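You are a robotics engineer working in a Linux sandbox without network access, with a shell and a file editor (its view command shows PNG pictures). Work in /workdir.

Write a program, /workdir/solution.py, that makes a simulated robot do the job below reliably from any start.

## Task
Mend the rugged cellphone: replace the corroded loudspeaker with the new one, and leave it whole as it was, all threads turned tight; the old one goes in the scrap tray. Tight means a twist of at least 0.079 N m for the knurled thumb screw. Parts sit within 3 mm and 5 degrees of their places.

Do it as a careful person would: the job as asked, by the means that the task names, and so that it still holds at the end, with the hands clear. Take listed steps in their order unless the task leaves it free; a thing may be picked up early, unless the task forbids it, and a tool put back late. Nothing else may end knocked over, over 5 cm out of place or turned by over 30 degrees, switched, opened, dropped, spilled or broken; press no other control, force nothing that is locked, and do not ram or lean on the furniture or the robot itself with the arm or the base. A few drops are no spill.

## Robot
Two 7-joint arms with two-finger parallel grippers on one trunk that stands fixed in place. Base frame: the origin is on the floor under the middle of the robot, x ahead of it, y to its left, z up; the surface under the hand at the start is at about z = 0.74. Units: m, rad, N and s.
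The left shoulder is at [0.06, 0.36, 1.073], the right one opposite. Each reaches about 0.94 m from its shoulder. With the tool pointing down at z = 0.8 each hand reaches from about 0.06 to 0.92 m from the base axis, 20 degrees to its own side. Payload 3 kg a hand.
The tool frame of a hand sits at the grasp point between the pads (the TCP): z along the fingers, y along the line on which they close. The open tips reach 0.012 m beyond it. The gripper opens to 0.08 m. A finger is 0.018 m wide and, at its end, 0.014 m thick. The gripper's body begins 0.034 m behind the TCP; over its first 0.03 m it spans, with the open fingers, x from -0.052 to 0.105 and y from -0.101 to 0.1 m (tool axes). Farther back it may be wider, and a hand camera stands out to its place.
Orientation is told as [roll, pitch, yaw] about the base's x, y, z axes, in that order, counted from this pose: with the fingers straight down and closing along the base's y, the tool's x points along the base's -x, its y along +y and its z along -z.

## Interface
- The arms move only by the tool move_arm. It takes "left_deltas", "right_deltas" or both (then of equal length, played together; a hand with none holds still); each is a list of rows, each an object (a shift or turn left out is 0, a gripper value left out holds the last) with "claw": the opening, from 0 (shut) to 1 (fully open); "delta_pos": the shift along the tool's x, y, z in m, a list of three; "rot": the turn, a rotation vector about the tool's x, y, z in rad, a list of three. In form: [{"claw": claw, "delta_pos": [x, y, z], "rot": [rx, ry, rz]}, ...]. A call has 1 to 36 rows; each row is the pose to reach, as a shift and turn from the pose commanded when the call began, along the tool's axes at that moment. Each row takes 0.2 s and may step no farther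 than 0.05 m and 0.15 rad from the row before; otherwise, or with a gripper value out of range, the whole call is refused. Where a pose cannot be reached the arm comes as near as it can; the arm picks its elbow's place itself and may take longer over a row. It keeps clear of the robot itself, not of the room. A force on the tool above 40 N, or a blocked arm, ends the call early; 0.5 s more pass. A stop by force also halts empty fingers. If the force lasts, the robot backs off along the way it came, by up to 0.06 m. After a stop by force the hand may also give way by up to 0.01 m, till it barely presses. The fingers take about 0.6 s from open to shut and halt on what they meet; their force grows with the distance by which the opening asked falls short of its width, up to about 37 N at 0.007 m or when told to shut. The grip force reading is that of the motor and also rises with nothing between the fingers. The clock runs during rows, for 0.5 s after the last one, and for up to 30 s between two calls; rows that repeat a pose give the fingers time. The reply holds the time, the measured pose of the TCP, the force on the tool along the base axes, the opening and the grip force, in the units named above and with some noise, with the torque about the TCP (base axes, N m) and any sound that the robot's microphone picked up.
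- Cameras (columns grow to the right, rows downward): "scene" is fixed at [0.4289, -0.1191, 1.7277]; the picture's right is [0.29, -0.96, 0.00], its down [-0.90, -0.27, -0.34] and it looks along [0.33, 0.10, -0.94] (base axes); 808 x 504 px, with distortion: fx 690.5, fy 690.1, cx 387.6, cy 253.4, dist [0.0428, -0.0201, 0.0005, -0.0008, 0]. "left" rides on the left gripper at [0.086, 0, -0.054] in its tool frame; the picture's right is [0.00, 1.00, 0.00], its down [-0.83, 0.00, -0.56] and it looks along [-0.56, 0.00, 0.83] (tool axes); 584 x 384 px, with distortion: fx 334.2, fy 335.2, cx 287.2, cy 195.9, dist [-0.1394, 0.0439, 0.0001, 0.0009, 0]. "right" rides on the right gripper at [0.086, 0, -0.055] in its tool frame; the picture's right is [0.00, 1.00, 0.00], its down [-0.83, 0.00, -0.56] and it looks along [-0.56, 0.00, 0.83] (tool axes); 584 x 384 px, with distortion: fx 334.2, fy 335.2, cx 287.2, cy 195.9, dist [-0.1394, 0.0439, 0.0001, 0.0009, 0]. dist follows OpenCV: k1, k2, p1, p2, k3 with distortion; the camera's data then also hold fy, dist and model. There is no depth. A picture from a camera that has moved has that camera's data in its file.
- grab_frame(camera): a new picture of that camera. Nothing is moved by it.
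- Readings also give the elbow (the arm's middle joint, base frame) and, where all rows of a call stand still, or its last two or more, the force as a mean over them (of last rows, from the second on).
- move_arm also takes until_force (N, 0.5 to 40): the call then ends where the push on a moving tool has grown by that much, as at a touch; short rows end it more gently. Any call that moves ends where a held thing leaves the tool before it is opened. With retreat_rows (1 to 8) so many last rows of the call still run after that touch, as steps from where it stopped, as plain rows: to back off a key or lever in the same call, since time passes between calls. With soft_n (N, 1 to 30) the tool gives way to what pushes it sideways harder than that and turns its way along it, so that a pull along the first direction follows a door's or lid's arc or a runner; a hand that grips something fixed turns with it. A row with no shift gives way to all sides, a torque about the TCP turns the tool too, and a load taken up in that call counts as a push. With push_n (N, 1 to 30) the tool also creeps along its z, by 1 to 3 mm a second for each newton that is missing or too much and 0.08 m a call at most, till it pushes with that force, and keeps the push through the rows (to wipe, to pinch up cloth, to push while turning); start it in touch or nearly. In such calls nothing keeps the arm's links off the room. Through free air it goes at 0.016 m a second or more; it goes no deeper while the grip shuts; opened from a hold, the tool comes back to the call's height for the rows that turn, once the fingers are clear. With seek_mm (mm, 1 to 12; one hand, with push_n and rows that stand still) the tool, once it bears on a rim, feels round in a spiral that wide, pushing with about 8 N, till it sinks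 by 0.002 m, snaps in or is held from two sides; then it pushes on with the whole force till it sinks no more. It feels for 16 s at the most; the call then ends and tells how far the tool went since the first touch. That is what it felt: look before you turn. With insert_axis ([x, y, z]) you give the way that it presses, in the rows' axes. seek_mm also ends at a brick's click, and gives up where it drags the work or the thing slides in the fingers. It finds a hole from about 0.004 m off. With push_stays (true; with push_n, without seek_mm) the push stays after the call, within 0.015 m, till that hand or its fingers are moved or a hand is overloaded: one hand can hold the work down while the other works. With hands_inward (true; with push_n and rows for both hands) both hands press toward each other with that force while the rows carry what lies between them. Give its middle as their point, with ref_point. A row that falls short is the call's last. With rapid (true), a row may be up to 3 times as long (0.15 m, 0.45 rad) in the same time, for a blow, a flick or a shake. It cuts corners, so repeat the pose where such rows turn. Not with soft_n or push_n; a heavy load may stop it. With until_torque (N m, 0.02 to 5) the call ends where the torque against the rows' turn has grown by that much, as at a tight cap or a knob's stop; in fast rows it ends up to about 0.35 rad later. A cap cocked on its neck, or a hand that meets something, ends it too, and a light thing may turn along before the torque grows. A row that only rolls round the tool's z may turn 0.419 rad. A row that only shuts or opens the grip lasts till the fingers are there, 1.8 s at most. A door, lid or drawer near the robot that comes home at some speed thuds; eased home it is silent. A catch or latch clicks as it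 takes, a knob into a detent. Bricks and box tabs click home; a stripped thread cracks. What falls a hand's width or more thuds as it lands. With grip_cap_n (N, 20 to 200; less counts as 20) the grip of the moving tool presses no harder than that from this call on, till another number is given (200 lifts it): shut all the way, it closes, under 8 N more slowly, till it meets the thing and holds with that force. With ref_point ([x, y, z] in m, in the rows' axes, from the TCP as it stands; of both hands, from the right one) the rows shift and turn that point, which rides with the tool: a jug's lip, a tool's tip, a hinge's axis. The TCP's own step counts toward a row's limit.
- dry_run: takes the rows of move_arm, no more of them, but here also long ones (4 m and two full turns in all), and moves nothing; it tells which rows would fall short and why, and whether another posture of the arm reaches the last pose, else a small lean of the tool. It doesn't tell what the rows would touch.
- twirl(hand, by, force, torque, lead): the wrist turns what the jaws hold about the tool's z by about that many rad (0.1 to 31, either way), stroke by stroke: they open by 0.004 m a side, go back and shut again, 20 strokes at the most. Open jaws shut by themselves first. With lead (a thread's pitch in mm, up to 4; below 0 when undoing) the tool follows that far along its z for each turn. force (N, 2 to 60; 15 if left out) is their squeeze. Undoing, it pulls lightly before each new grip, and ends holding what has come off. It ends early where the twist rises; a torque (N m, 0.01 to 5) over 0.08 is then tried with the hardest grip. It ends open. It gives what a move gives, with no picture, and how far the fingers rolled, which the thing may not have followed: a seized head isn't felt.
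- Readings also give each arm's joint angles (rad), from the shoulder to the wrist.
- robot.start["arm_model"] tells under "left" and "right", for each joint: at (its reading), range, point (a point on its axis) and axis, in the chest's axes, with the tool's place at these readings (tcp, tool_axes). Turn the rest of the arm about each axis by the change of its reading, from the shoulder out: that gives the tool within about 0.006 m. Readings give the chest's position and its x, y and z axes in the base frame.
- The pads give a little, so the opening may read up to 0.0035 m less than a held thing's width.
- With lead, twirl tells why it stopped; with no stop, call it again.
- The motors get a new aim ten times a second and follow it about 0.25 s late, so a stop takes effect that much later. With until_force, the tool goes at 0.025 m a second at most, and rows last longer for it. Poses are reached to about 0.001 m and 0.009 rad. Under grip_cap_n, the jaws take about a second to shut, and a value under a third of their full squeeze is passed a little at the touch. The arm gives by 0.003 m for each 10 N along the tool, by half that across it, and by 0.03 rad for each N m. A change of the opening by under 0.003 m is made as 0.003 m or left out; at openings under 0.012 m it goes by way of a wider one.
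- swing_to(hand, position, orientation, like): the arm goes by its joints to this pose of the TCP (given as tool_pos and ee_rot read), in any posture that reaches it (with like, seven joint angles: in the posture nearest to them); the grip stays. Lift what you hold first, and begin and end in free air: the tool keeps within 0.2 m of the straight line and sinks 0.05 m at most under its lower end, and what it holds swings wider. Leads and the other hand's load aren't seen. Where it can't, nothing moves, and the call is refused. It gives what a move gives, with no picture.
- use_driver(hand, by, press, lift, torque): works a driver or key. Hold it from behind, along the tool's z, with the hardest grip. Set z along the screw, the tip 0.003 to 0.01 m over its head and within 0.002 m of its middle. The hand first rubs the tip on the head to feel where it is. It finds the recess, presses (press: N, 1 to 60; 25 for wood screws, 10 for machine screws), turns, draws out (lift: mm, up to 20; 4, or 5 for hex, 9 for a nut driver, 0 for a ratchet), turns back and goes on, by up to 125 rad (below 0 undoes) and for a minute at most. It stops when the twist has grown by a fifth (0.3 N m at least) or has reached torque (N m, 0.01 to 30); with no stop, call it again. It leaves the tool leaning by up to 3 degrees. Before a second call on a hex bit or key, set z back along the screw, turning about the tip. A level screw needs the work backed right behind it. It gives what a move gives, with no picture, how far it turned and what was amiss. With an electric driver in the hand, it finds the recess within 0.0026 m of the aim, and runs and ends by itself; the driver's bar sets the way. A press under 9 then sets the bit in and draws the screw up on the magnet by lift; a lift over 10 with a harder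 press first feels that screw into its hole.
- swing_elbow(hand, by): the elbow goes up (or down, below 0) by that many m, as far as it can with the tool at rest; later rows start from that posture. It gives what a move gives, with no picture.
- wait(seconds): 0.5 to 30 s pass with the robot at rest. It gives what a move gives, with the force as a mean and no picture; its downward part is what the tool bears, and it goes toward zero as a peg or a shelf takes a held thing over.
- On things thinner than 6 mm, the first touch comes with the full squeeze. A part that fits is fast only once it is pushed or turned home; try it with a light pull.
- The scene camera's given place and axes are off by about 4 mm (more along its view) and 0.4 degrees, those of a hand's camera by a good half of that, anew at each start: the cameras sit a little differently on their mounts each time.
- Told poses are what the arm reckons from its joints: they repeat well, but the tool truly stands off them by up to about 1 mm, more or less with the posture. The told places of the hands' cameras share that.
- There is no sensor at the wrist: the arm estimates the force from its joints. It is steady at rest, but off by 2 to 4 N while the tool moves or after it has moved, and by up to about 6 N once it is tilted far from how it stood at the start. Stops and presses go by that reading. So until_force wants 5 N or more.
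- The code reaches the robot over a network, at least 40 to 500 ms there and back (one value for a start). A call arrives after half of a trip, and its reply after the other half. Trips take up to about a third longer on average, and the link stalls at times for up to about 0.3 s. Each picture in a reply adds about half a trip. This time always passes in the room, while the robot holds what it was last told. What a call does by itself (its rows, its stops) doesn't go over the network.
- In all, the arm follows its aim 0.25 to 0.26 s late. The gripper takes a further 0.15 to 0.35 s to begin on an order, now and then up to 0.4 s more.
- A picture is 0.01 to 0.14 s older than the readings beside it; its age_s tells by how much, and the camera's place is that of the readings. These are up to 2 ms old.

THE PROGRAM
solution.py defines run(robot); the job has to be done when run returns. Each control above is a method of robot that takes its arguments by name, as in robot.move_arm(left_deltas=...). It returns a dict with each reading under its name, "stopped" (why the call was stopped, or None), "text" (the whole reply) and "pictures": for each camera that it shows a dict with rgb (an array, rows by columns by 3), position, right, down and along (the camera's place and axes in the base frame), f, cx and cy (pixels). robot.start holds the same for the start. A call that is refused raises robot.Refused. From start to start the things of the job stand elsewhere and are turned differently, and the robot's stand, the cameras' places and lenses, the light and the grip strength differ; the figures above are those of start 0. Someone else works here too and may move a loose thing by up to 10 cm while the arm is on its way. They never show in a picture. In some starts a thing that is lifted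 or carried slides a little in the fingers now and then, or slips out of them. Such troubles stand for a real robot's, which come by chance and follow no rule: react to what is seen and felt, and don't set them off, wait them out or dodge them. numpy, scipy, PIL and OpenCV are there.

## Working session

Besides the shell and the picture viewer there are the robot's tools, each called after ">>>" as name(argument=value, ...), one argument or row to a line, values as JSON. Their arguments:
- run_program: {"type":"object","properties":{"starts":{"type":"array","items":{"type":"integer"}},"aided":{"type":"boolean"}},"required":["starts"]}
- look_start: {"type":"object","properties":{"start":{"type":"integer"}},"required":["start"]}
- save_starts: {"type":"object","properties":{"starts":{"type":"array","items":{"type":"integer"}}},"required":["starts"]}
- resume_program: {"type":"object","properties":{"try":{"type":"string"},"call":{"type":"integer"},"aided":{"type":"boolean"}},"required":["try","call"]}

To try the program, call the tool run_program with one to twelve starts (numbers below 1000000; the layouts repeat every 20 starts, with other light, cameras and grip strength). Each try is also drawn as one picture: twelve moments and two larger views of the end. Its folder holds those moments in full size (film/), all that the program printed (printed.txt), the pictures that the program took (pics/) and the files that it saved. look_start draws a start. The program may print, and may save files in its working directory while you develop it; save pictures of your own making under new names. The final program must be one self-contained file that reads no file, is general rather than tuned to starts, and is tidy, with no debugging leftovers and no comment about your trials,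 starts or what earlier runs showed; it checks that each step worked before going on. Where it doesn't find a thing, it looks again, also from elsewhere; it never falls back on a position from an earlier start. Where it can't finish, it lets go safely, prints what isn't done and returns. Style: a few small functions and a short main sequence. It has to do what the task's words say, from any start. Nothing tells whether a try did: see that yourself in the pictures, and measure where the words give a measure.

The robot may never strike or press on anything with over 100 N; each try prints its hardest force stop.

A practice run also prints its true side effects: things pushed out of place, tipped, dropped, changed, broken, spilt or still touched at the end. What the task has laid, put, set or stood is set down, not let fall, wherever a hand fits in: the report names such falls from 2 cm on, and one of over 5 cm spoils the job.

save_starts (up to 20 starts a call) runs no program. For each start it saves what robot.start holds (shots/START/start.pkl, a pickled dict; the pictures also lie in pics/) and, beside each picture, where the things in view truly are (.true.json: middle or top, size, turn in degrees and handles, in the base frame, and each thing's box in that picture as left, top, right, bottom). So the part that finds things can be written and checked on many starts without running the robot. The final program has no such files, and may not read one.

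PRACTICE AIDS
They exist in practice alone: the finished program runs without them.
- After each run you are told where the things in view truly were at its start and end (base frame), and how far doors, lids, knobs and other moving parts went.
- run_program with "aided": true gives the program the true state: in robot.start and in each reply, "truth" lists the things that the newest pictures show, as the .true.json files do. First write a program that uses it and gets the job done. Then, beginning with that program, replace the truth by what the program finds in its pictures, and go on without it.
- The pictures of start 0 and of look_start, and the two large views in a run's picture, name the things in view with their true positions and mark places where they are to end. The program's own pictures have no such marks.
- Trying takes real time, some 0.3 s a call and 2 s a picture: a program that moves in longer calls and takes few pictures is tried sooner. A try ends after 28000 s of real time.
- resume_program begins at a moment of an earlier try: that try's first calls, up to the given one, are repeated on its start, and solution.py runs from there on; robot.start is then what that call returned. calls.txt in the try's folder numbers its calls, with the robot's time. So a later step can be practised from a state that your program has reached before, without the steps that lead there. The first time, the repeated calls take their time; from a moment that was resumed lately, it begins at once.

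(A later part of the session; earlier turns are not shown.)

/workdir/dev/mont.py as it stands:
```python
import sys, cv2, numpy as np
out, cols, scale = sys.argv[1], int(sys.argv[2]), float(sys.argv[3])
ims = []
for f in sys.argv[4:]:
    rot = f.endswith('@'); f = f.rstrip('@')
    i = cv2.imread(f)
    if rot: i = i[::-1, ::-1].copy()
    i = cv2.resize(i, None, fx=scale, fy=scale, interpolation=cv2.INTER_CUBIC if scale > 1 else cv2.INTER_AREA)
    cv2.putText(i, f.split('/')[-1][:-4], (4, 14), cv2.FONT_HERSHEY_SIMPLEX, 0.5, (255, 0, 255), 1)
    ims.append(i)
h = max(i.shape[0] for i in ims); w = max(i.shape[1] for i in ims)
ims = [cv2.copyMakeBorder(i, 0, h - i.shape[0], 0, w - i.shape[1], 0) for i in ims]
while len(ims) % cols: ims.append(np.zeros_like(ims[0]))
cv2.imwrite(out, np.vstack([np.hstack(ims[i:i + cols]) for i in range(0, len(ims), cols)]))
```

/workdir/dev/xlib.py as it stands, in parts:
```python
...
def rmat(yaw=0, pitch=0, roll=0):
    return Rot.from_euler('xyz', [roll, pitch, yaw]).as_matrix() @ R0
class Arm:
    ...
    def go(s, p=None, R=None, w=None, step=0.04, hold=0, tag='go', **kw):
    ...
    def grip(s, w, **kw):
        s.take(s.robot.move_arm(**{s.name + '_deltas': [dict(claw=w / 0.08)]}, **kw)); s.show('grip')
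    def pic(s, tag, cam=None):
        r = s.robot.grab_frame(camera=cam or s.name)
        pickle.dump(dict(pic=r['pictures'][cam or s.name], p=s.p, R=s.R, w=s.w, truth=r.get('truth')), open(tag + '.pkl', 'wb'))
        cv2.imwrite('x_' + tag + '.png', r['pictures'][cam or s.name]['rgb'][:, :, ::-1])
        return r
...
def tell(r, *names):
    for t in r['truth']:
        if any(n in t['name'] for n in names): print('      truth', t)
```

View /workdir/dev/a.png

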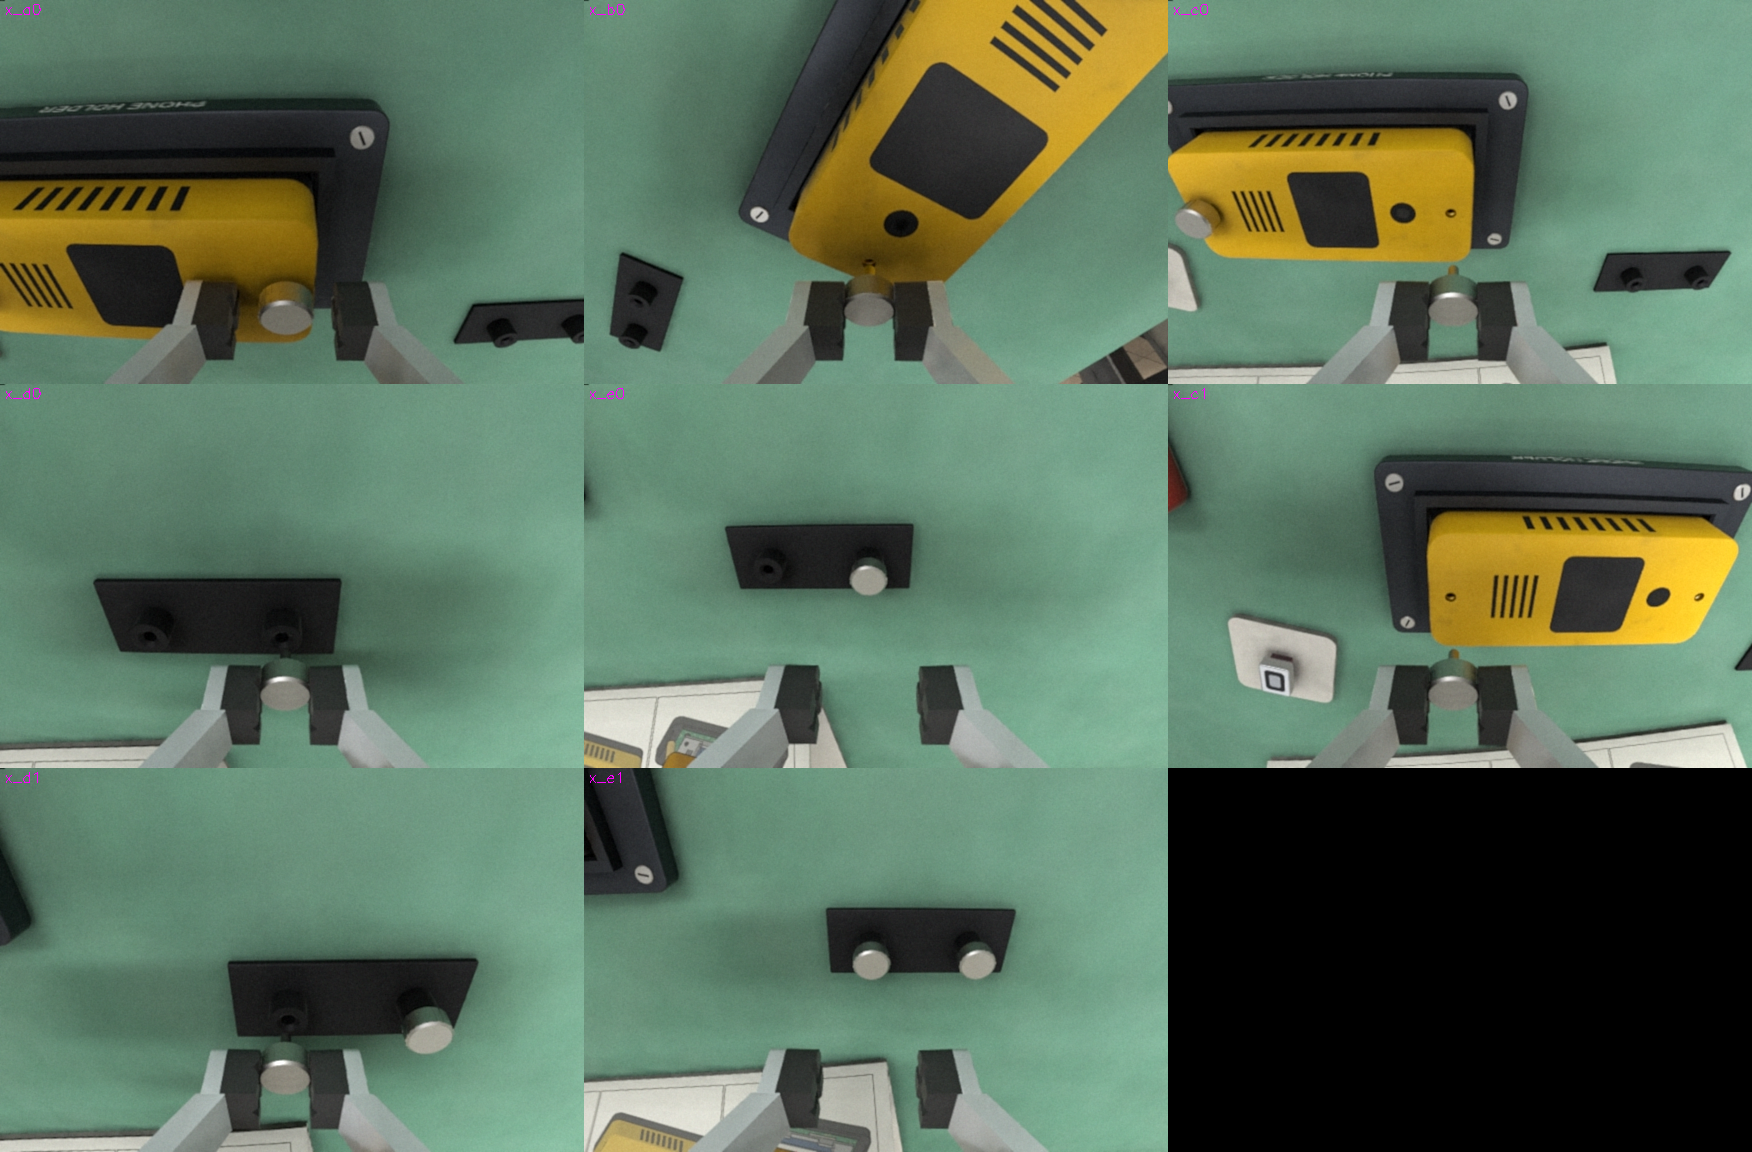

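```bash
cd /workdir; cat > dev/e3.py <<'EOF'
def run(robot):
    L = Arm(robot, 'left') if 'left_tool_pos' in robot.start else None
    c = np.array([0.608, 0.11, 0.766])
    Y = rmat(-np.pi/2)
    L.go([c[0], c[1], 0.83], Y, w=0.08)
    L.go([c[0], c[1], 0.779], Y, hold=1)
    L.grip(0.0); tell(L.r, 'shell')
    L.pic('a0')
    L.go(L.p + [0, 0, 0.03], step=0.005); tell(L.r, 'shell', 'cell')
    L.go(L.p + [0, 0, 0.04]); L.pic('a1')
    L.go([c[0]-0.10, c[1]+0.17, 0.85], Y)
    L.go([c[0]-0.10, c[1]+0.17, 0.768], Y)
    L.go([c[0]-0.10, c[1]+0.17, 0.75], Y, step=0.003, until_force=6); tell(L.r, 'shell')
    L.grip(0.08)
    L.go(L.p + [0, 0, 0.08]); L.pic('a2'); tell(L.r, 'shell')
    L.go([c[0]+0.02, c[1], 0.82], Y); L.pic('b0'); tell(L.r, '')
    L.go([c[0]+0.02, c[1], 0.80], rmat(0)); L.pic('b1')
    L.go([c[0]+0.06, c[1], 0.80], rmat(0)); L.pic('b2')
    L.go([c[0], c[1], 0.795], rmat(0)); L.pic('b3')
    L.go([c[0], c[1]+0.02, 0.80], rmat(np.pi/2)); L.pic('b4')
    L.go([c[0], c[1], 0.82], rmat(0))
EOF
cat dev/xlib.py dev/e3.py > solution.py
```

```text
(no output)
```

>>> resume_program(
  try="003_start4",
  call=33,
  aided=true,
)

```text
start 4: the program ran to its end; ended at 440 s after 24 calls; force stops 0; side effects: none; picture: runs/004_start4/film.png
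truly, at the start (base frame, m): new loudspeaker middle [0.694, -0.059, 0.755], turned -105.0 degrees; yellow rear shell middle [0.608, 0.11, 0.771], turned -90.0 degrees; knurled thumb screw middle [0.608, 0.165, 0.782], turned -90.0 degrees; knurled thumb screw middle [0.608, 0.055, 0.782], turned -90.0 degrees; scrap tray top [0.538, -0.13, 0.744], turned -90.0 degrees; rugged cellphone middle [0.608, 0.11, 0.766], turned -90.0 degrees; scrap tray middle [0.538, -0.13, 0.751], turned -90.0 degrees; screw stand middle [0.688, 0.31, 0.746], turned -90.0 degrees; spare part rest middle [0.694, -0.059, 0.746], turned -105.0 degrees; leaflet middle [0.897, 0.101, 0.873], turned -82.0 degrees
truly, at the end (base frame, m): new loudspeaker middle [0.694, -0.059, 0.755], turned -105.0 degrees; grey inner frame middle [0.608, 0.11, 0.771], turned -90.0 degrees; blue battery middle [0.607, 0.11, 0.775], turned -90.0 degrees; yellow rear shell middle [0.509, 0.28, 0.75], turned -90.0 degrees; knurled thumb screw middle [0.687, 0.334, 0.753], turned -99.0 degrees; knurled thumb screw middle [0.687, 0.286, 0.753], turned -104.0 degrees; scrap tray top [0.538, -0.13, 0.744], turned -90.0 degrees; rugged cellphone middle [0.608, 0.11, 0.766], turned -90.0 degrees; spare part rest middle [0.694, -0.059, 0.746], turned -105.0 degrees; screw stand middle [0.687, 0.31, 0.746], turned -90.0 degrees; scrap tray middle [0.538, -0.13, 0.751], turned -90.0 degrees; leaflet middle [0.897, 0.101, 0.873], turned -82.0 degrees
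      truth {'name': 'new loudspeaker', 'centre': [0.694, -0.059, 0.755], 'size': [0.02, 0.028, 0.007], 'yaw': -105.0, 'tilt': 0, 'foot_top_z': [0.752, 0.759]}
      truth {'name': 'grey inner frame', 'centre': [0.608, 0.11, 0.771], 'size': [0.095, 0.047, 0.006], 'yaw': -90.0, 'tilt': 0, 'foot_top_z': [0.768, 0.775]}
      truth {'name': 'blue battery', 'centre': [0.607, 0.11, 0.775], 'size': [0.054, 0.038, 0.008], 'yaw': -90.0, 'tilt': 0, 'foot_top_z': [0.771, 0.779]}
      truth {'name': 'yellow rear shell', 'centre': [0.509, 0.28, 0.75], 'size': [0.128, 0.058, 0.02], 'yaw': -90.0, 'tilt': 0, 'foot_top_z': [0.74, 0.76]}
      truth {'name': 'knurled thumb screw', 'centre': [0.687, 0.334, 0.753], 'size': [0.016, 0.016, 0.018], 'yaw': -99.0, 'tilt': 3, 'foot_top_z': [0.744, 0.763]}
      truth {'name': 'knurled thumb screw', 'centre': [0.687, 0.286, 0.753], 'size': [0.016, 0.016, 0.018], 'yaw': -104.0, 'tilt': 4, 'foot_top_z': [0.744, 0.763]}
      truth {'name': 'scrap tray', 'top': [0.538, -0.13, 0.744], 'size': [0.1, 0.076], 'yaw': -90.0}
      truth {'name': 'rugged cellphone', 'centre': [0.608, 0.11, 0.766], 'size': [0.128, 0.058, 0.027], 'yaw': -90.0, 'tilt': 0, 'foot_top_z': [0.752, 0.779]}
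      truth {'name': 'spare part rest', 'centre': [0.694, -0.059, 0.746], 'size': [0.07, 0.07, 0.012], 'yaw': -105.0, 'tilt': 0, 'foot_top_z': [0.74, 0.752]}
      truth {'name': 'screw stand', 'centre': [0.687, 0.31, 0.746], 'size': [0.09, 0.036, 0.013], 'yaw': -90.0, 'tilt': 0, 'foot_top_z': [0.74, 0.753]}
      truth {'name': 'leaflet', 'centre': [0.897, 0.101, 0.873], 'size': [0.42, 0.193, 0.265], 'yaw': -82.0, 'tilt': 0, 'foot_top_z': [0.74, 1.005]}
      truth {'name': 'scrap tray', 'centre': [0.538, -0.13, 0.751], 'size': [0.11, 0.085, 0.022], 'yaw': -90.0, 'tilt': 0, 'foot_top_z': [0.74, 0.762]}
go t 429.8 p [0.6282, 0.1101, 0.8002] rot [-0.007, -0.002, 0.007] F [1.3, -0.3, 0.0] T [0.09, 0.26, -0.07] w 0.08 g 0.1 stop None pics []
go t 431.2 p [0.6686, 0.1096, 0.8004] rot [0.002, -0.002, -0.005] F [0.0, 0.0, 1.1] T [0.03, 0.03, 0.14] w 0.08 g 0.0 stop None pics []
go t 432.9 p [0.6075, 0.11, 0.7947] rot [0.0, 0.002, 0.004] F [0.9, 0.0, -1.8] T [0.25, -0.04, 0.0] w 0.08 g 0.0 stop None pics []
go t 436.3 p [0.6079, 0.13, 0.8005] rot [0.002, 0.0, 1.574] F [1.7, -0.6, -1.2] T [0.14, 0.0, 0.06] w 0.08 g 0.0 stop None pics []
go t 439.8 p [0.608, 0.1099, 0.8194] rot [0.003, -0.007, -0.002] F [0.1, 0.6, -0.6] T [0.05, 0.09, 0.05] w 0.08 g 0.1 stop None pics []
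```

```bash
cd /workdir; R=runs/004_start4; grep -v truth $R/printed.txt | cut -c1-220 | head -14; cat $R/calls.txt | tail -n 26 | tr '\n' ';'; python3 dev/mont.py dev/a.png 2 1.5 $R/x_{a0,a2,b0,b2,b3,b4}.png
```

```text
go t 409.2 p [0.6084, 0.11, 0.8309] rot [0.007, -0.002, -1.569] F [0.5, -0.4, -0.2] T [0.17, -0.01, 0.12] w 0.0798 g 0.1 stop None pics []
go t 410.6 p [0.6076, 0.1098, 0.7789] rot [-0.004, -0.002, -1.576] F [1.8, 0.8, -0.1] T [-0.03, 0.22, 0.19] w 0.0798 g 0.0 stop None pics []
grip t 412.4 p [0.6076, 0.1098, 0.7789] rot [-0.004, -0.002, -1.576] F [1.8, 0.9, -0.1] T [-0.05, 0.22, 0.19] w 0.0573 g 36.6 stop None pics []
go t 414.9 p [0.6075, 0.1102, 0.8094] rot [-0.004, -0.002, -1.576] F [1.5, -1.0, -0.7] T [0.19, 0.09, 0.01] w 0.0573 g 36.6 stop None pics []
go t 416.1 p [0.6072, 0.1103, 0.8491] rot [-0.004, -0.002, -1.576] F [0.5, -0.7, -0.6] T [0.02, -0.03, -0.02] w 0.0573 g 37.1 stop None pics []
go t 418.2 p [0.5077, 0.2795, 0.8498] rot [-0.002, 0.002, -1.567] F [0.3, -0.4, -1.0] T [0.15, 0.04, 0.09] w 0.0573 g 37.0 stop None pics []
go t 419.6 p [0.5076, 0.2794, 0.7677] rot [0.0, 0.0, -1.567] F [0.1, -0.5, -1.1] T [-0.02, 0.01, 0.0] w 0.0573 g 36.9 stop None pics []
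go t 421.4 p [0.5089, 0.2795, 0.7577] rot [0.0, 0.0, -1.576] F [0.7, 0.8, -0.8] T [-0.22, 0.19, 0.14] w 0.0573 g 36.8 stop stopped in row 5 (left hand): the force on the tool changed by as much as was asked; the commande
       ["stopped in row 5 (left hand): the force on the tool changed by as much as was asked; the commanded pose now lies on the row's line, as far along as the tool got"]
grip t 422.9 p [0.509, 0.2795, 0.7578] rot [-0.002, 0.0, -1.576] F [1.0, 1.5, -0.3] T [-0.31, 0.21, 0.09] w 0.08 g 0.2 stop None pics []
go t 424.1 p [0.5083, 0.2802, 0.8373] rot [0.0, 0.002, -1.576] F [2.3, -0.5, -1.3] T [0.18, 0.26, 0.1] w 0.08 g 0.1 stop None pics []
go t 426.4 p [0.628, 0.1099, 0.8206] rot [-0.002, 0.0, -1.573] F [-0.2, 0.1, 0.9] T [0.01, 0.08, 0.03] w 0.08 g 0.1 stop None pics []
go t 429.8 p [0.6282, 0.1101, 0.8002] rot [-0.007, -0.002, 0.007] F [1.3, -0.3, 0.0] T [0.09, 0.26, -0.07] w 0.08 g 0.1 stop None pics []
go t 431.2 p [0.6686, 0.1096, 0.8004] rot [0.002, -0.002, -0.005] F [0.0, 0.0, 1.1] T [0.03, 0.03, 0.14] w 0.08 g 0.0 stop None pics []
32 405.0 s move_arm;33 406.1 s move_arm;34 409.2 s move_arm;35 410.6 s move_arm;36 412.4 s move_arm;37 412.6 s grab_frame;38 414.9 s move_arm;39 416.1 s move_arm;40 416.3 s grab_frame;41 418.2 s move_arm;42 419.6 s move_arm;43 421.4 s move_arm;44 422.9 s move_arm;45 424.1 s move_arm;46 424.3 s grab_frame;47 426.4 s move_arm;48 426.6 s grab_frame;49 429.8 s move_arm;50 430.1 s grab_frame;51 431.2 s move_arm;52 431.5 s grab_frame;53 432.9 s move_arm;54 433.1 s grab_frame;55 436.3 s move_arm;56 436.5 s grab_frame;57 439.8 s move_arm;
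```

View /workdir/dev/a.png

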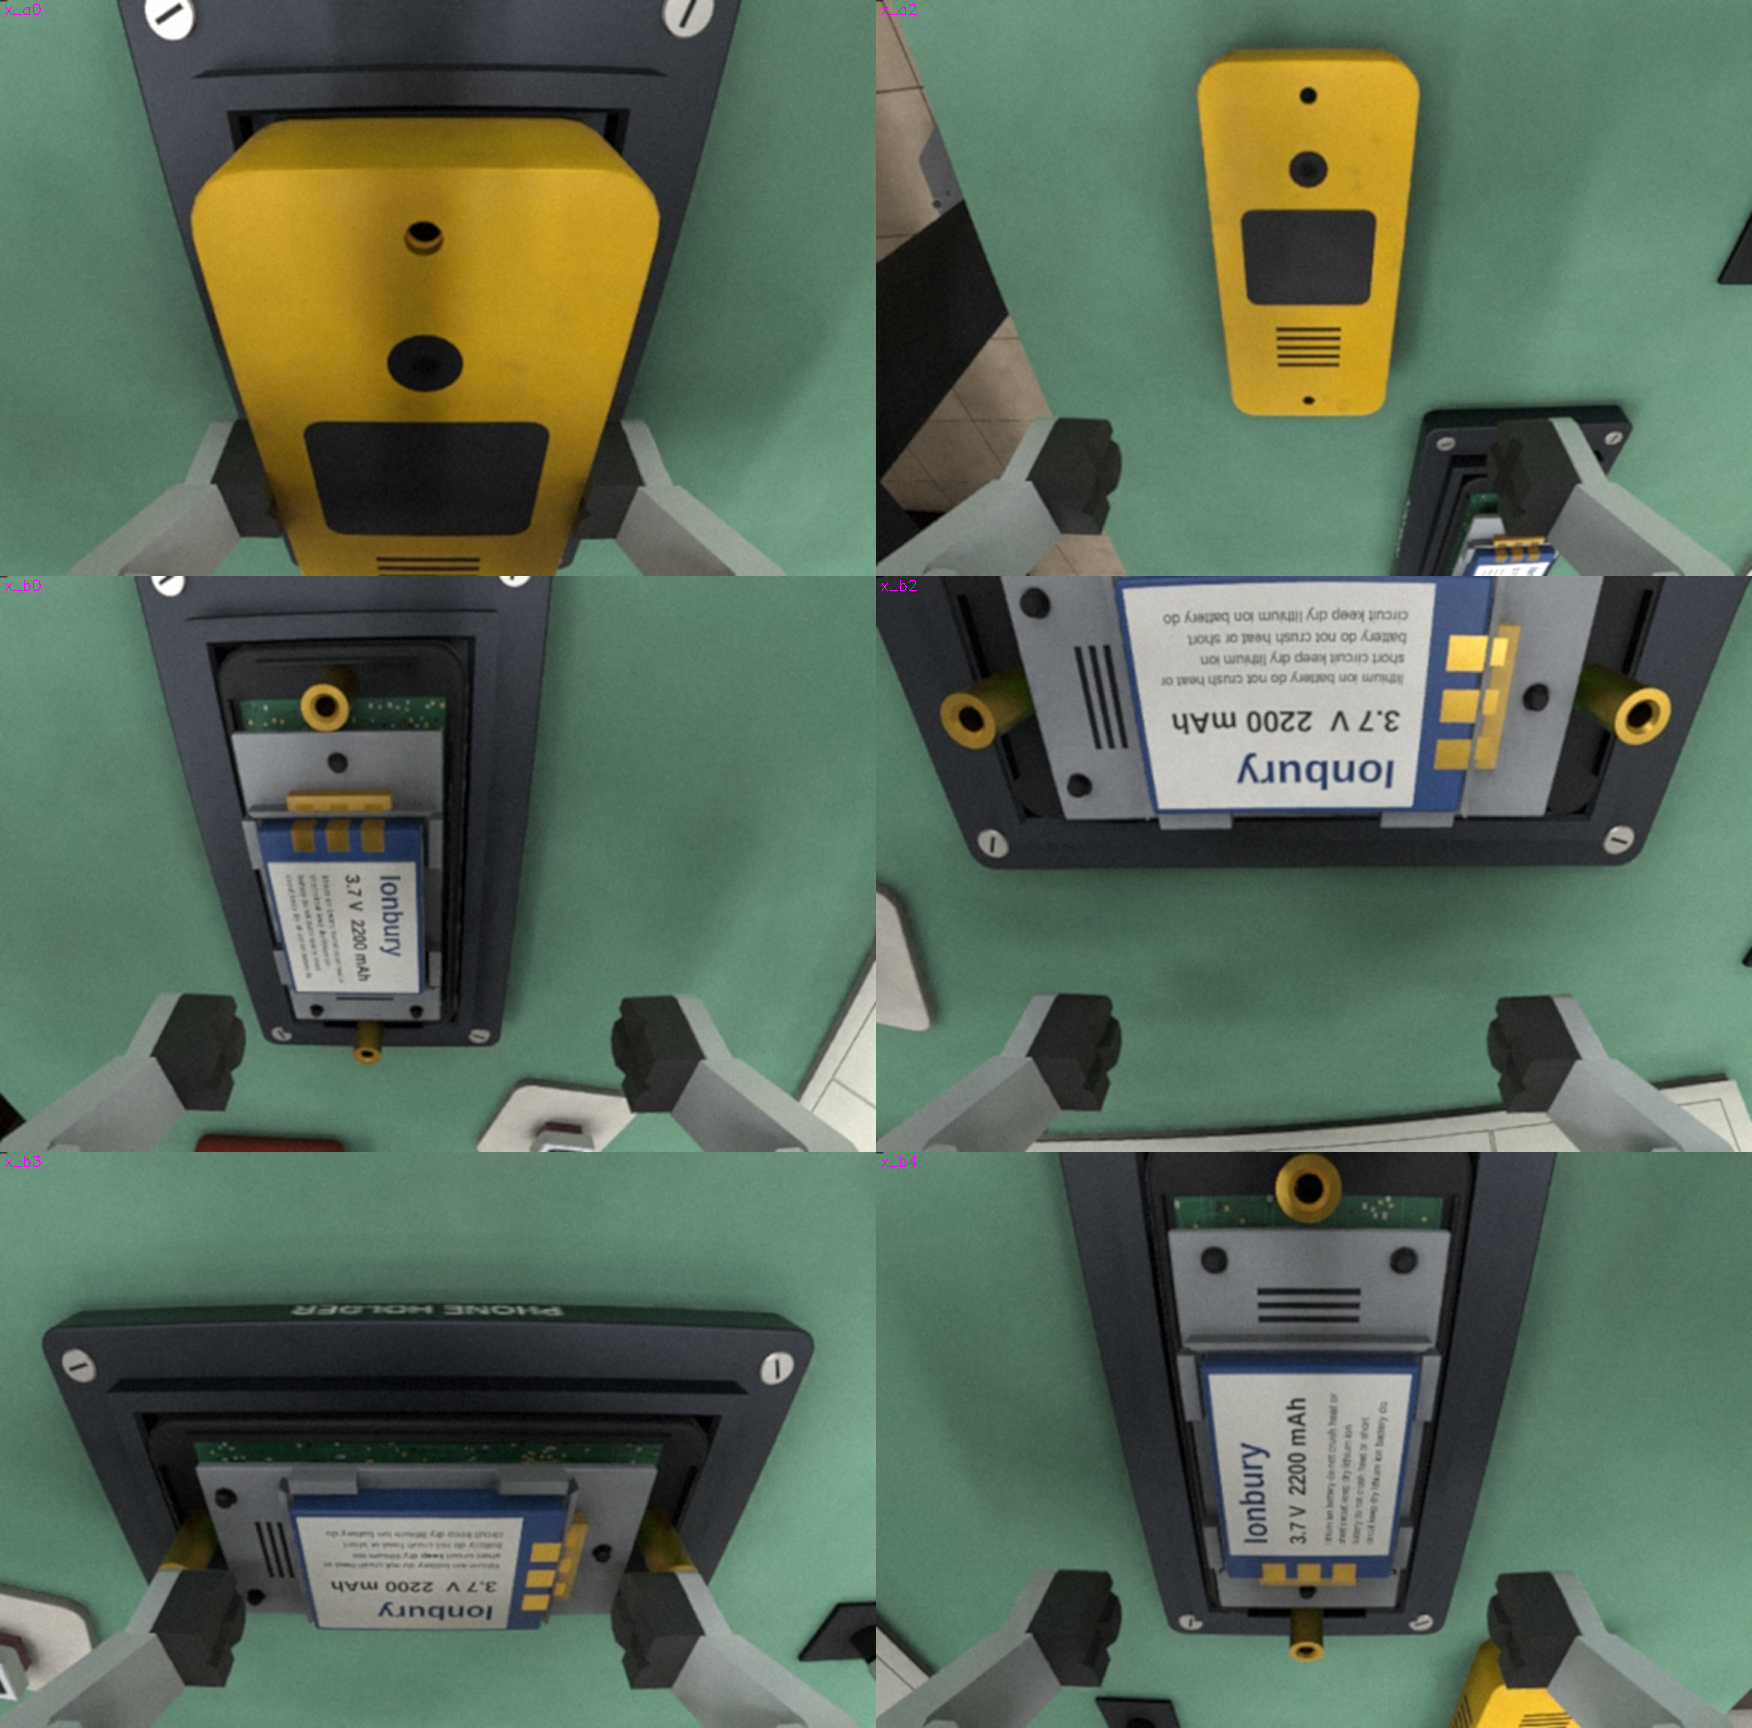

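```bash
cd /workdir; cat > dev/e4.py <<'EOF'
def run(robot):
    L = Arm(robot, 'left')
    c = np.array([0.608, 0.11, 0.766])
    Y = rmat(-np.pi/2)
    L.go([c[0], c[1], 0.81], Y, w=0.055)
    L.go([c[0], c[1], 0.7845], Y, hold=1)
    L.pic('a0')
    L.grip(0.0); tell(L.r, 'batt', 'frame')
    L.pic('a1')
    L.go(L.p + [0, 0, 0.02], step=0.005); tell(L.r, 'batt', 'frame')
    L.go(L.p + [0, 0, 0.04]); L.pic('a2')
    q = np.array([c[0]-0.11, c[1]+0.02])
    L.go([*q, 0.84], Y)
    L.go([*q, 0.762], Y)
    L.go([*q, 0.745], Y, step=0.003, until_force=6); tell(L.r, 'batt')
    L.grip(0.06)
    L.go(L.p + [0, 0, 0.06]); L.pic('a3'); tell(L.r, 'batt')
    L.go([c[0], c[1], 0.82], Y); L.pic('b0')
    L.go([c[0]+0.04, c[1], 0.81], rmat(0)); L.pic('b1')
    L.go([c[0], c[1], 0.795], rmat(0)); L.pic('b2')
    L.go([c[0], c[1], 0.80], Y, w=0.062)
    L.go([c[0], c[1], 0.777], Y, hold=1)
    L.grip(0.0); tell(L.r, 'frame'); L.pic('b3')
    L.go(L.p + [0, 0, 0.02], step=0.005); tell(L.r, 'frame')
    L.go(L.p + [0, 0, 0.04]); L.pic('b4')
    q = np.array([c[0]-0.01, c[1]+0.19])
    L.go([*q, 0.84], Y)
    L.go([*q, 0.762], Y)
    L.go([*q, 0.745], Y, step=0.003, until_force=6); tell(L.r, 'frame')
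    L.grip(0.062)
    L.go(L.p + [0, 0, 0.06]); L.pic('b5'); tell(L.r, 'frame')
    L.go([c[0], c[1], 0.82], Y, w=0.08); L.pic('c0'); tell(L.r, 'speak', 'board', 'cell')
    L.go([c[0], c[1]-0.05, 0.80], Y); L.pic('c1')
    L.go([c[0]+0.04, c[1], 0.81], rmat(0)); L.pic('c2')
    L.go([c[0]+0.01, c[1]-0.03, 0.795], rmat(0)); L.pic('c3')
    L.go([c[0]+0.01, c[1]-0.03, 0.82], rmat(0))
EOF
cat dev/xlib.py dev/e4.py > solution.py
```

```text
(no output)
```

>>> resume_program(
  try="004_start4",
  call=57,
  aided=true,
)

```text
start 4: the program ran to its end; ended at 490 s after 42 calls; force stops 0; side effects: none; picture: runs/005_start4/film.png
truly, at the start (base frame, m): new loudspeaker middle [0.694, -0.059, 0.755], turned -105.0 degrees; yellow rear shell middle [0.608, 0.11, 0.771], turned -90.0 degrees; knurled thumb screw middle [0.608, 0.165, 0.782], turned -90.0 degrees; knurled thumb screw middle [0.608, 0.055, 0.782], turned -90.0 degrees; scrap tray top [0.538, -0.13, 0.744], turned -90.0 degrees; rugged cellphone middle [0.608, 0.11, 0.766], turned -90.0 degrees; scrap tray middle [0.538, -0.13, 0.751], turned -90.0 degrees; screw stand middle [0.688, 0.31, 0.746], turned -90.0 degrees; spare part rest middle [0.694, -0.059, 0.746], turned -105.0 degrees; leaflet middle [0.897, 0.101, 0.873], turned -82.0 degrees
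truly, at the end (base frame, m): new loudspeaker middle [0.694, -0.059, 0.755], turned -105.0 degrees; blue battery middle [0.498, 0.131, 0.744], turned -90.0 degrees; corroded loudspeaker middle [0.608, 0.083, 0.764], turned -90.0 degrees; scrap tray top [0.538, -0.13, 0.744], turned -90.0 degrees; rugged cellphone middle [0.608, 0.11, 0.766], turned -90.0 degrees; spare part rest middle [0.694, -0.059, 0.746], turned -105.0 degrees; scrap tray middle [0.538, -0.13, 0.751], turned -90.0 degrees; screw stand middle [0.687, 0.31, 0.746], turned -90.0 degrees; leaflet middle [0.897, 0.101, 0.873], turned -82.0 degrees
.794]}
go t 473.1 p [0.608, 0.1104, 0.8371] rot [-0.003, -0.002, -1.568] F [0.0, -0.1, -0.2] T [0.2, 0.05, 0.08] w 0.0458 g 36.9 stop None pics []
go t 475.2 p [0.5989, 0.2988, 0.8399] rot [-0.002, -0.002, -1.568] F [1.7, -1.5, -0.4] T [0.34, 0.11, -0.05] w 0.0458 g 37.4 stop None pics []
go t 476.3 p [0.5978, 0.301, 0.7626] rot [-0.002, -0.002, -1.576] F [0.8, 0.7, 0.8] T [-0.15, 0.2, 0.18] w 0.0458 g 37.2 stop None pics []
go t 478.1 p [0.5986, 0.3002, 0.7528] rot [0.005, 0.007, -1.578] F [1.7, 2.0, 0.3] T [-0.12, 0.12, 0.27] w 0.0458 g 37.1 stop stopped in row 5 (left hand): the force on the tool changed by as much as was asked; the commanded pose now lies on the row's line, as far along as the tool got pics []
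       ["stopped in row 5 (left hand): the force on the tool changed by as much as was asked; the commanded pose now lies on the row's line, as far along as the tool got"]
      truth {'name': 'grey inner frame', 'centre': [0.599, 0.301, 0.747], 'size': [0.095, 0.047, 0.006], 'yaw': -91.0, 'tilt': 1, 'foot_top_z': [0.743, 0.751]}
grip t 479.4 p [0.5985, 0.3008, 0.753] rot [0.005, 0.007, -1.576] F [3.0, 1.6, -0.7] T [-0.06, 0.29, 0.28] w 0.0617 g 0.0 stop None pics []
go t 480.5 p [0.5978, 0.3009, 0.8127] rot [0.005, 0.007, -1.576] F [1.0, 0.0, 0.7] T [-0.08, 0.04, -0.03] w 0.0617 g 0.0 stop None pics []
      truth {'name': 'grey inner frame', 'centre': [0.599, 0.301, 0.743], 'size': [0.095, 0.047, 0.006], 'yaw': -90.0, 'tilt': 0, 'foot_top_z': [0.74, 0.746]}
go t 482.6 p [0.6094, 0.1103, 0.8205] rot [0.0, 0.002, -1.567] F [2.1, 0.9, -0.7] T [0.02, 0.25, 0.24] w 0.0798 g 0.0 stop None pics []
      truth {'name': 'new loudspeaker', 'centre': [0.694, -0.059, 0.755], 'size': [0.02, 0.028, 0.007], 'yaw': -105.0, 'tilt': 0, 'foot_top_z': [0.752, 0.759]}
      truth {'name': 'rugged cellphone', 'centre': [0.608, 0.11, 0.766], 'size': [0.128, 0.058, 0.027], 'yaw': -90.0, 'tilt': 0, 'foot_top_z': [0.752, 0.779]}
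go t 484.1 p [0.6074, 0.0601, 0.8004] rot [-0.002, -0.003, -1.568] F [1.8, 0.2, -0.3] T [0.13, 0.35, 0.15] w 0.0798 g 0.0 stop None pics []
go t 487.6 p [0.6485, 0.1087, 0.8099] rot [-0.007, 0.0, -0.004] F [0.3, -1.0, 0.5] T [0.12, 0.11, -0.05] w 0.0798 g 0.0 stop None pics []
go t 489.0 p [0.6179, 0.0811, 0.795] rot [0.003, -0.003, 0.002] F [0.9, 1.3, -0.5] T [-0.03, 0.21, 0.0] w 0.0798 g 0.0 stop None pics []
go t 490.2 p [0.618, 0.0799, 0.8197] rot [0.003, 0.004, 0.0] F [1.2, -0.3, -1.9] T [0.05, 0.12, -0.13] w 0.0798 g 0.1 stop None pics []
```

```bash
cd /workdir; R=runs/005_start4; cut -c1-170 $R/printed.txt | head -34; cat $R/calls.txt | tail -n 42 | tr '\n' ';'; python3 dev/mont.py dev/a.png 2 1.5 $R/x_{a1,b1,b2,b3,c0,c1,c2,c3}.png
```

```text
go t 442.9 p [0.6078, 0.1103, 0.8101] rot [0.0, 0.0, -1.58] F [0.8, 0.2, -0.6] T [0.03, 0.34, 0.05] w 0.055 g 0.1 stop None pics []
go t 444.0 p [0.6084, 0.1099, 0.7845] rot [0.0, 0.0, -1.566] F [1.0, 1.2, -0.8] T [-0.05, 0.18, 0.03] w 0.055 g 0.0 stop None pics []
grip t 446.4 p [0.6084, 0.11, 0.7845] rot [0.0, 0.0, -1.566] F [0.9, 1.3, -0.8] T [-0.04, 0.17, 0.03] w 0.0372 g 36.9 stop None pics []
      truth {'name': 'grey inner frame', 'centre': [0.609, 0.11, 0.771], 'size': [0.095, 0.047, 0.006], 'yaw': -90.0, 'tilt': 0, 'foot_top_z': [0.768, 0.774]}
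      truth {'name': 'blue battery', 'centre': [0.608, 0.11, 0.774], 'size': [0.054, 0.038, 0.008], 'yaw': -90.0, 'tilt': 0, 'foot_top_z': [0.77, 0.778]}
go t 448.5 p [0.6084, 0.1102, 0.8043] rot [-0.002, 0.0, -1.566] F [0.9, -1.0, -2.2] T [0.13, 0.31, -0.03] w 0.0372 g 36.7 stop None pics []
      truth {'name': 'grey inner frame', 'centre': [0.609, 0.11, 0.771], 'size': [0.095, 0.047, 0.006], 'yaw': -90.0, 'tilt': 0, 'foot_top_z': [0.768, 0.775]}
      truth {'name': 'blue battery', 'centre': [0.608, 0.11, 0.794], 'size': [0.054, 0.038, 0.008], 'yaw': -90.0, 'tilt': 0, 'foot_top_z': [0.79, 0.798]}
go t 449.6 p [0.6082, 0.1098, 0.8439] rot [-0.002, 0.0, -1.566] F [0.9, 0.3, -1.5] T [0.16, 0.17, -0.13] w 0.0372 g 37.2 stop None pics []
go t 451.4 p [0.4979, 0.1299, 0.841] rot [0.0, 0.0, -1.566] F [1.1, 0.4, 0.7] T [-0.04, 0.13, -0.01] w 0.0372 g 36.8 stop None pics []
go t 452.5 p [0.4979, 0.1293, 0.762] rot [0.0, 0.0, -1.576] F [2.1, 0.1, -1.1] T [0.15, 0.5, -0.11] w 0.0372 g 37.0 stop None pics []
go t 454.2 p [0.4981, 0.1307, 0.7539] rot [0.0, 0.0, -1.574] F [2.0, 0.0, 0.1] T [0.19, 0.41, 0.07] w 0.0372 g 37.1 stop stopped in row 5 (left hand): the force on the to
       ["stopped in row 5 (left hand): the force on the tool changed by as much as was asked; the commanded pose now lies on the row's line, as far along as the tool got"
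      truth {'name': 'blue battery', 'centre': [0.498, 0.131, 0.744], 'size': [0.054, 0.038, 0.008], 'yaw': -90.0, 'tilt': 0, 'foot_top_z': [0.74, 0.748]}
grip t 455.5 p [0.4981, 0.1306, 0.7538] rot [0.0, 0.0, -1.574] F [2.1, 0.0, 0.2] T [0.18, 0.4, 0.06] w 0.0601 g 0.0 stop None pics []
go t 456.6 p [0.498, 0.1304, 0.8146] rot [0.0, 0.0, -1.576] F [0.3, 0.1, -1.3] T [-0.05, 0.1, -0.21] w 0.0601 g 0.1 stop None pics []
      truth {'name': 'blue battery', 'centre': [0.498, 0.131, 0.744], 'size': [0.054, 0.038, 0.008], 'yaw': -90.0, 'tilt': 0, 'foot_top_z': [0.74, 0.748]}
go t 458.3 p [0.6091, 0.1098, 0.8196] rot [-0.004, 0.002, -1.565] F [2.1, -0.4, -0.2] T [0.02, 0.27, -0.12] w 0.0601 g 0.0 stop None pics []
go t 461.9 p [0.6472, 0.1102, 0.8093] rot [-0.009, -0.002, 0.005] F [2.0, -0.9, 0.0] T [0.18, 0.17, -0.06] w 0.0601 g 0.0 stop None pics []
go t 463.4 p [0.6078, 0.1106, 0.795] rot [0.0, -0.003, -0.005] F [1.9, 0.5, 0.5] T [0.01, 0.35, -0.01] w 0.0601 g 0.1 stop None pics []
go t 466.9 p [0.6081, 0.1101, 0.8005] rot [0.0, 0.007, -1.571] F [1.7, 0.2, -0.6] T [0.07, 0.21, 0.04] w 0.063 g 0.1 stop None pics []
go t 468.0 p [0.6076, 0.1097, 0.7765] rot [0.0, -0.002, -1.565] F [0.2, -0.2, 0.8] T [0.24, 0.0, 0.01] w 0.063 g 0.0 stop None pics []
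grip t 469.9 p [0.6084, 0.1099, 0.7775] rot [-0.002, -0.002, -1.567] F [2.2, -2.9, 1.6] T [0.23, 0.07, -0.01] w 0.0458 g 37.2 stop None pics []
      truth {'name': 'grey inner frame', 'centre': [0.608, 0.11, 0.771], 'size': [0.095, 0.047, 0.006], 'yaw': -90.0, 'tilt': 0, 'foot_top_z': [0.768, 0.775]}
go t 471.9 p [0.6079, 0.1097, 0.7965] rot [-0.003, -0.002, -1.568] F [2.5, -0.2, -2.0] T [-0.02, 0.43, -0.16] w 0.0458 g 36.8 stop None pics []
      truth {'name': 'grey inner frame', 'centre': [0.608, 0.11, 0.79], 'size': [0.095, 0.047, 0.006], 'yaw': -90.0, 'tilt': 0, 'foot_top_z': [0.787, 0.794]}
go t 473.1 p [0.608, 0.1104, 0.8371] rot [-0.003, -0.002, -1.568] F [0.0, -0.1, -0.2] T [0.2, 0.05, 0.08] w 0.0458 g 36.9 stop None pics []
go t 475.2 p [0.5989, 0.2988, 0.8399] rot [-0.002, -0.002, -1.568] F [1.7, -1.5, -0.4] T [0.34, 0.11, -0.05] w 0.0458 g 37.4 stop None pics []
go t 476.3 p [0.5978, 0.301, 0.7626] rot [-0.002, -0.002, -1.576] F [0.8, 0.7, 0.8] T [-0.15, 0.2, 0.18] w 0.0458 g 37.2 stop None pics []
go t 478.1 p [0.5986, 0.3002, 0.7528] rot [0.005, 0.007, -1.578] F [1.7, 2.0, 0.3] T [-0.12, 0.12, 0.27] w 0.0458 g 37.1 stop stopped in row 5 (left hand): the force on t
       ["stopped in row 5 (left hand): the force on the tool changed by as much as was asked; the commanded pose now lies on the row's line, as far along as the tool got"
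      truth {'name': 'grey inner frame', 'centre': [0.599, 0.301, 0.747], 'size': [0.095, 0.047, 0.006], 'yaw': -91.0, 'tilt': 1, 'foot_top_z': [0.743, 0.751]}
grip t 479.4 p [0.5985, 0.3008, 0.753] rot [0.005, 0.007, -1.576] F [3.0, 1.6, -0.7] T [-0.06, 0.29, 0.28] w 0.0617 g 0.0 stop None pics []
go t 480.5 p [0.5978, 0.3009, 0.8127] rot [0.005, 0.007, -1.576] F [1.0, 0.0, 0.7] T [-0.08, 0.04, -0.03] w 0.0617 g 0.0 stop None pics []
58 442.9 s move_arm;59 444.0 s move_arm;60 444.3 s grab_frame;61 446.4 s move_arm;62 446.7 s grab_frame;63 448.5 s move_arm;64 449.6 s move_arm;65 449.9 s grab_frame;66 451.4 s move_arm;67 452.5 s move_arm;68 454.2 s move_arm;69 455.5 s move_arm;70 456.6 s move_arm;71 456.9 s grab_frame;72 458.3 s move_arm;73 458.5 s grab_frame;74 461.9 s move_arm;75 462.1 s grab_frame;76 463.4 s move_arm;77 463.6 s grab_frame;78 466.9 s move_arm;79 468.0 s move_arm;80 469.9 s move_arm;81 470.1 s grab_frame;82 471.9 s move_arm;83 473.1 s move_arm;84 473.3 s grab_frame;85 475.2 s move_arm;86 476.3 s move_arm;87 478.1 s move_arm;88 479.4 s move_arm;89 480.5 s move_arm;90 480.8 s grab_frame;91 482.6 s move_arm;92 482.9 s grab_frame;93 484.1 s move_arm;94 484.3 s grab_frame;95 487.6 s move_arm;96 487.8 s grab_frame;97 489.0 s move_arm;98 489.2 s grab_frame;99 490.2 s move_arm;
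```

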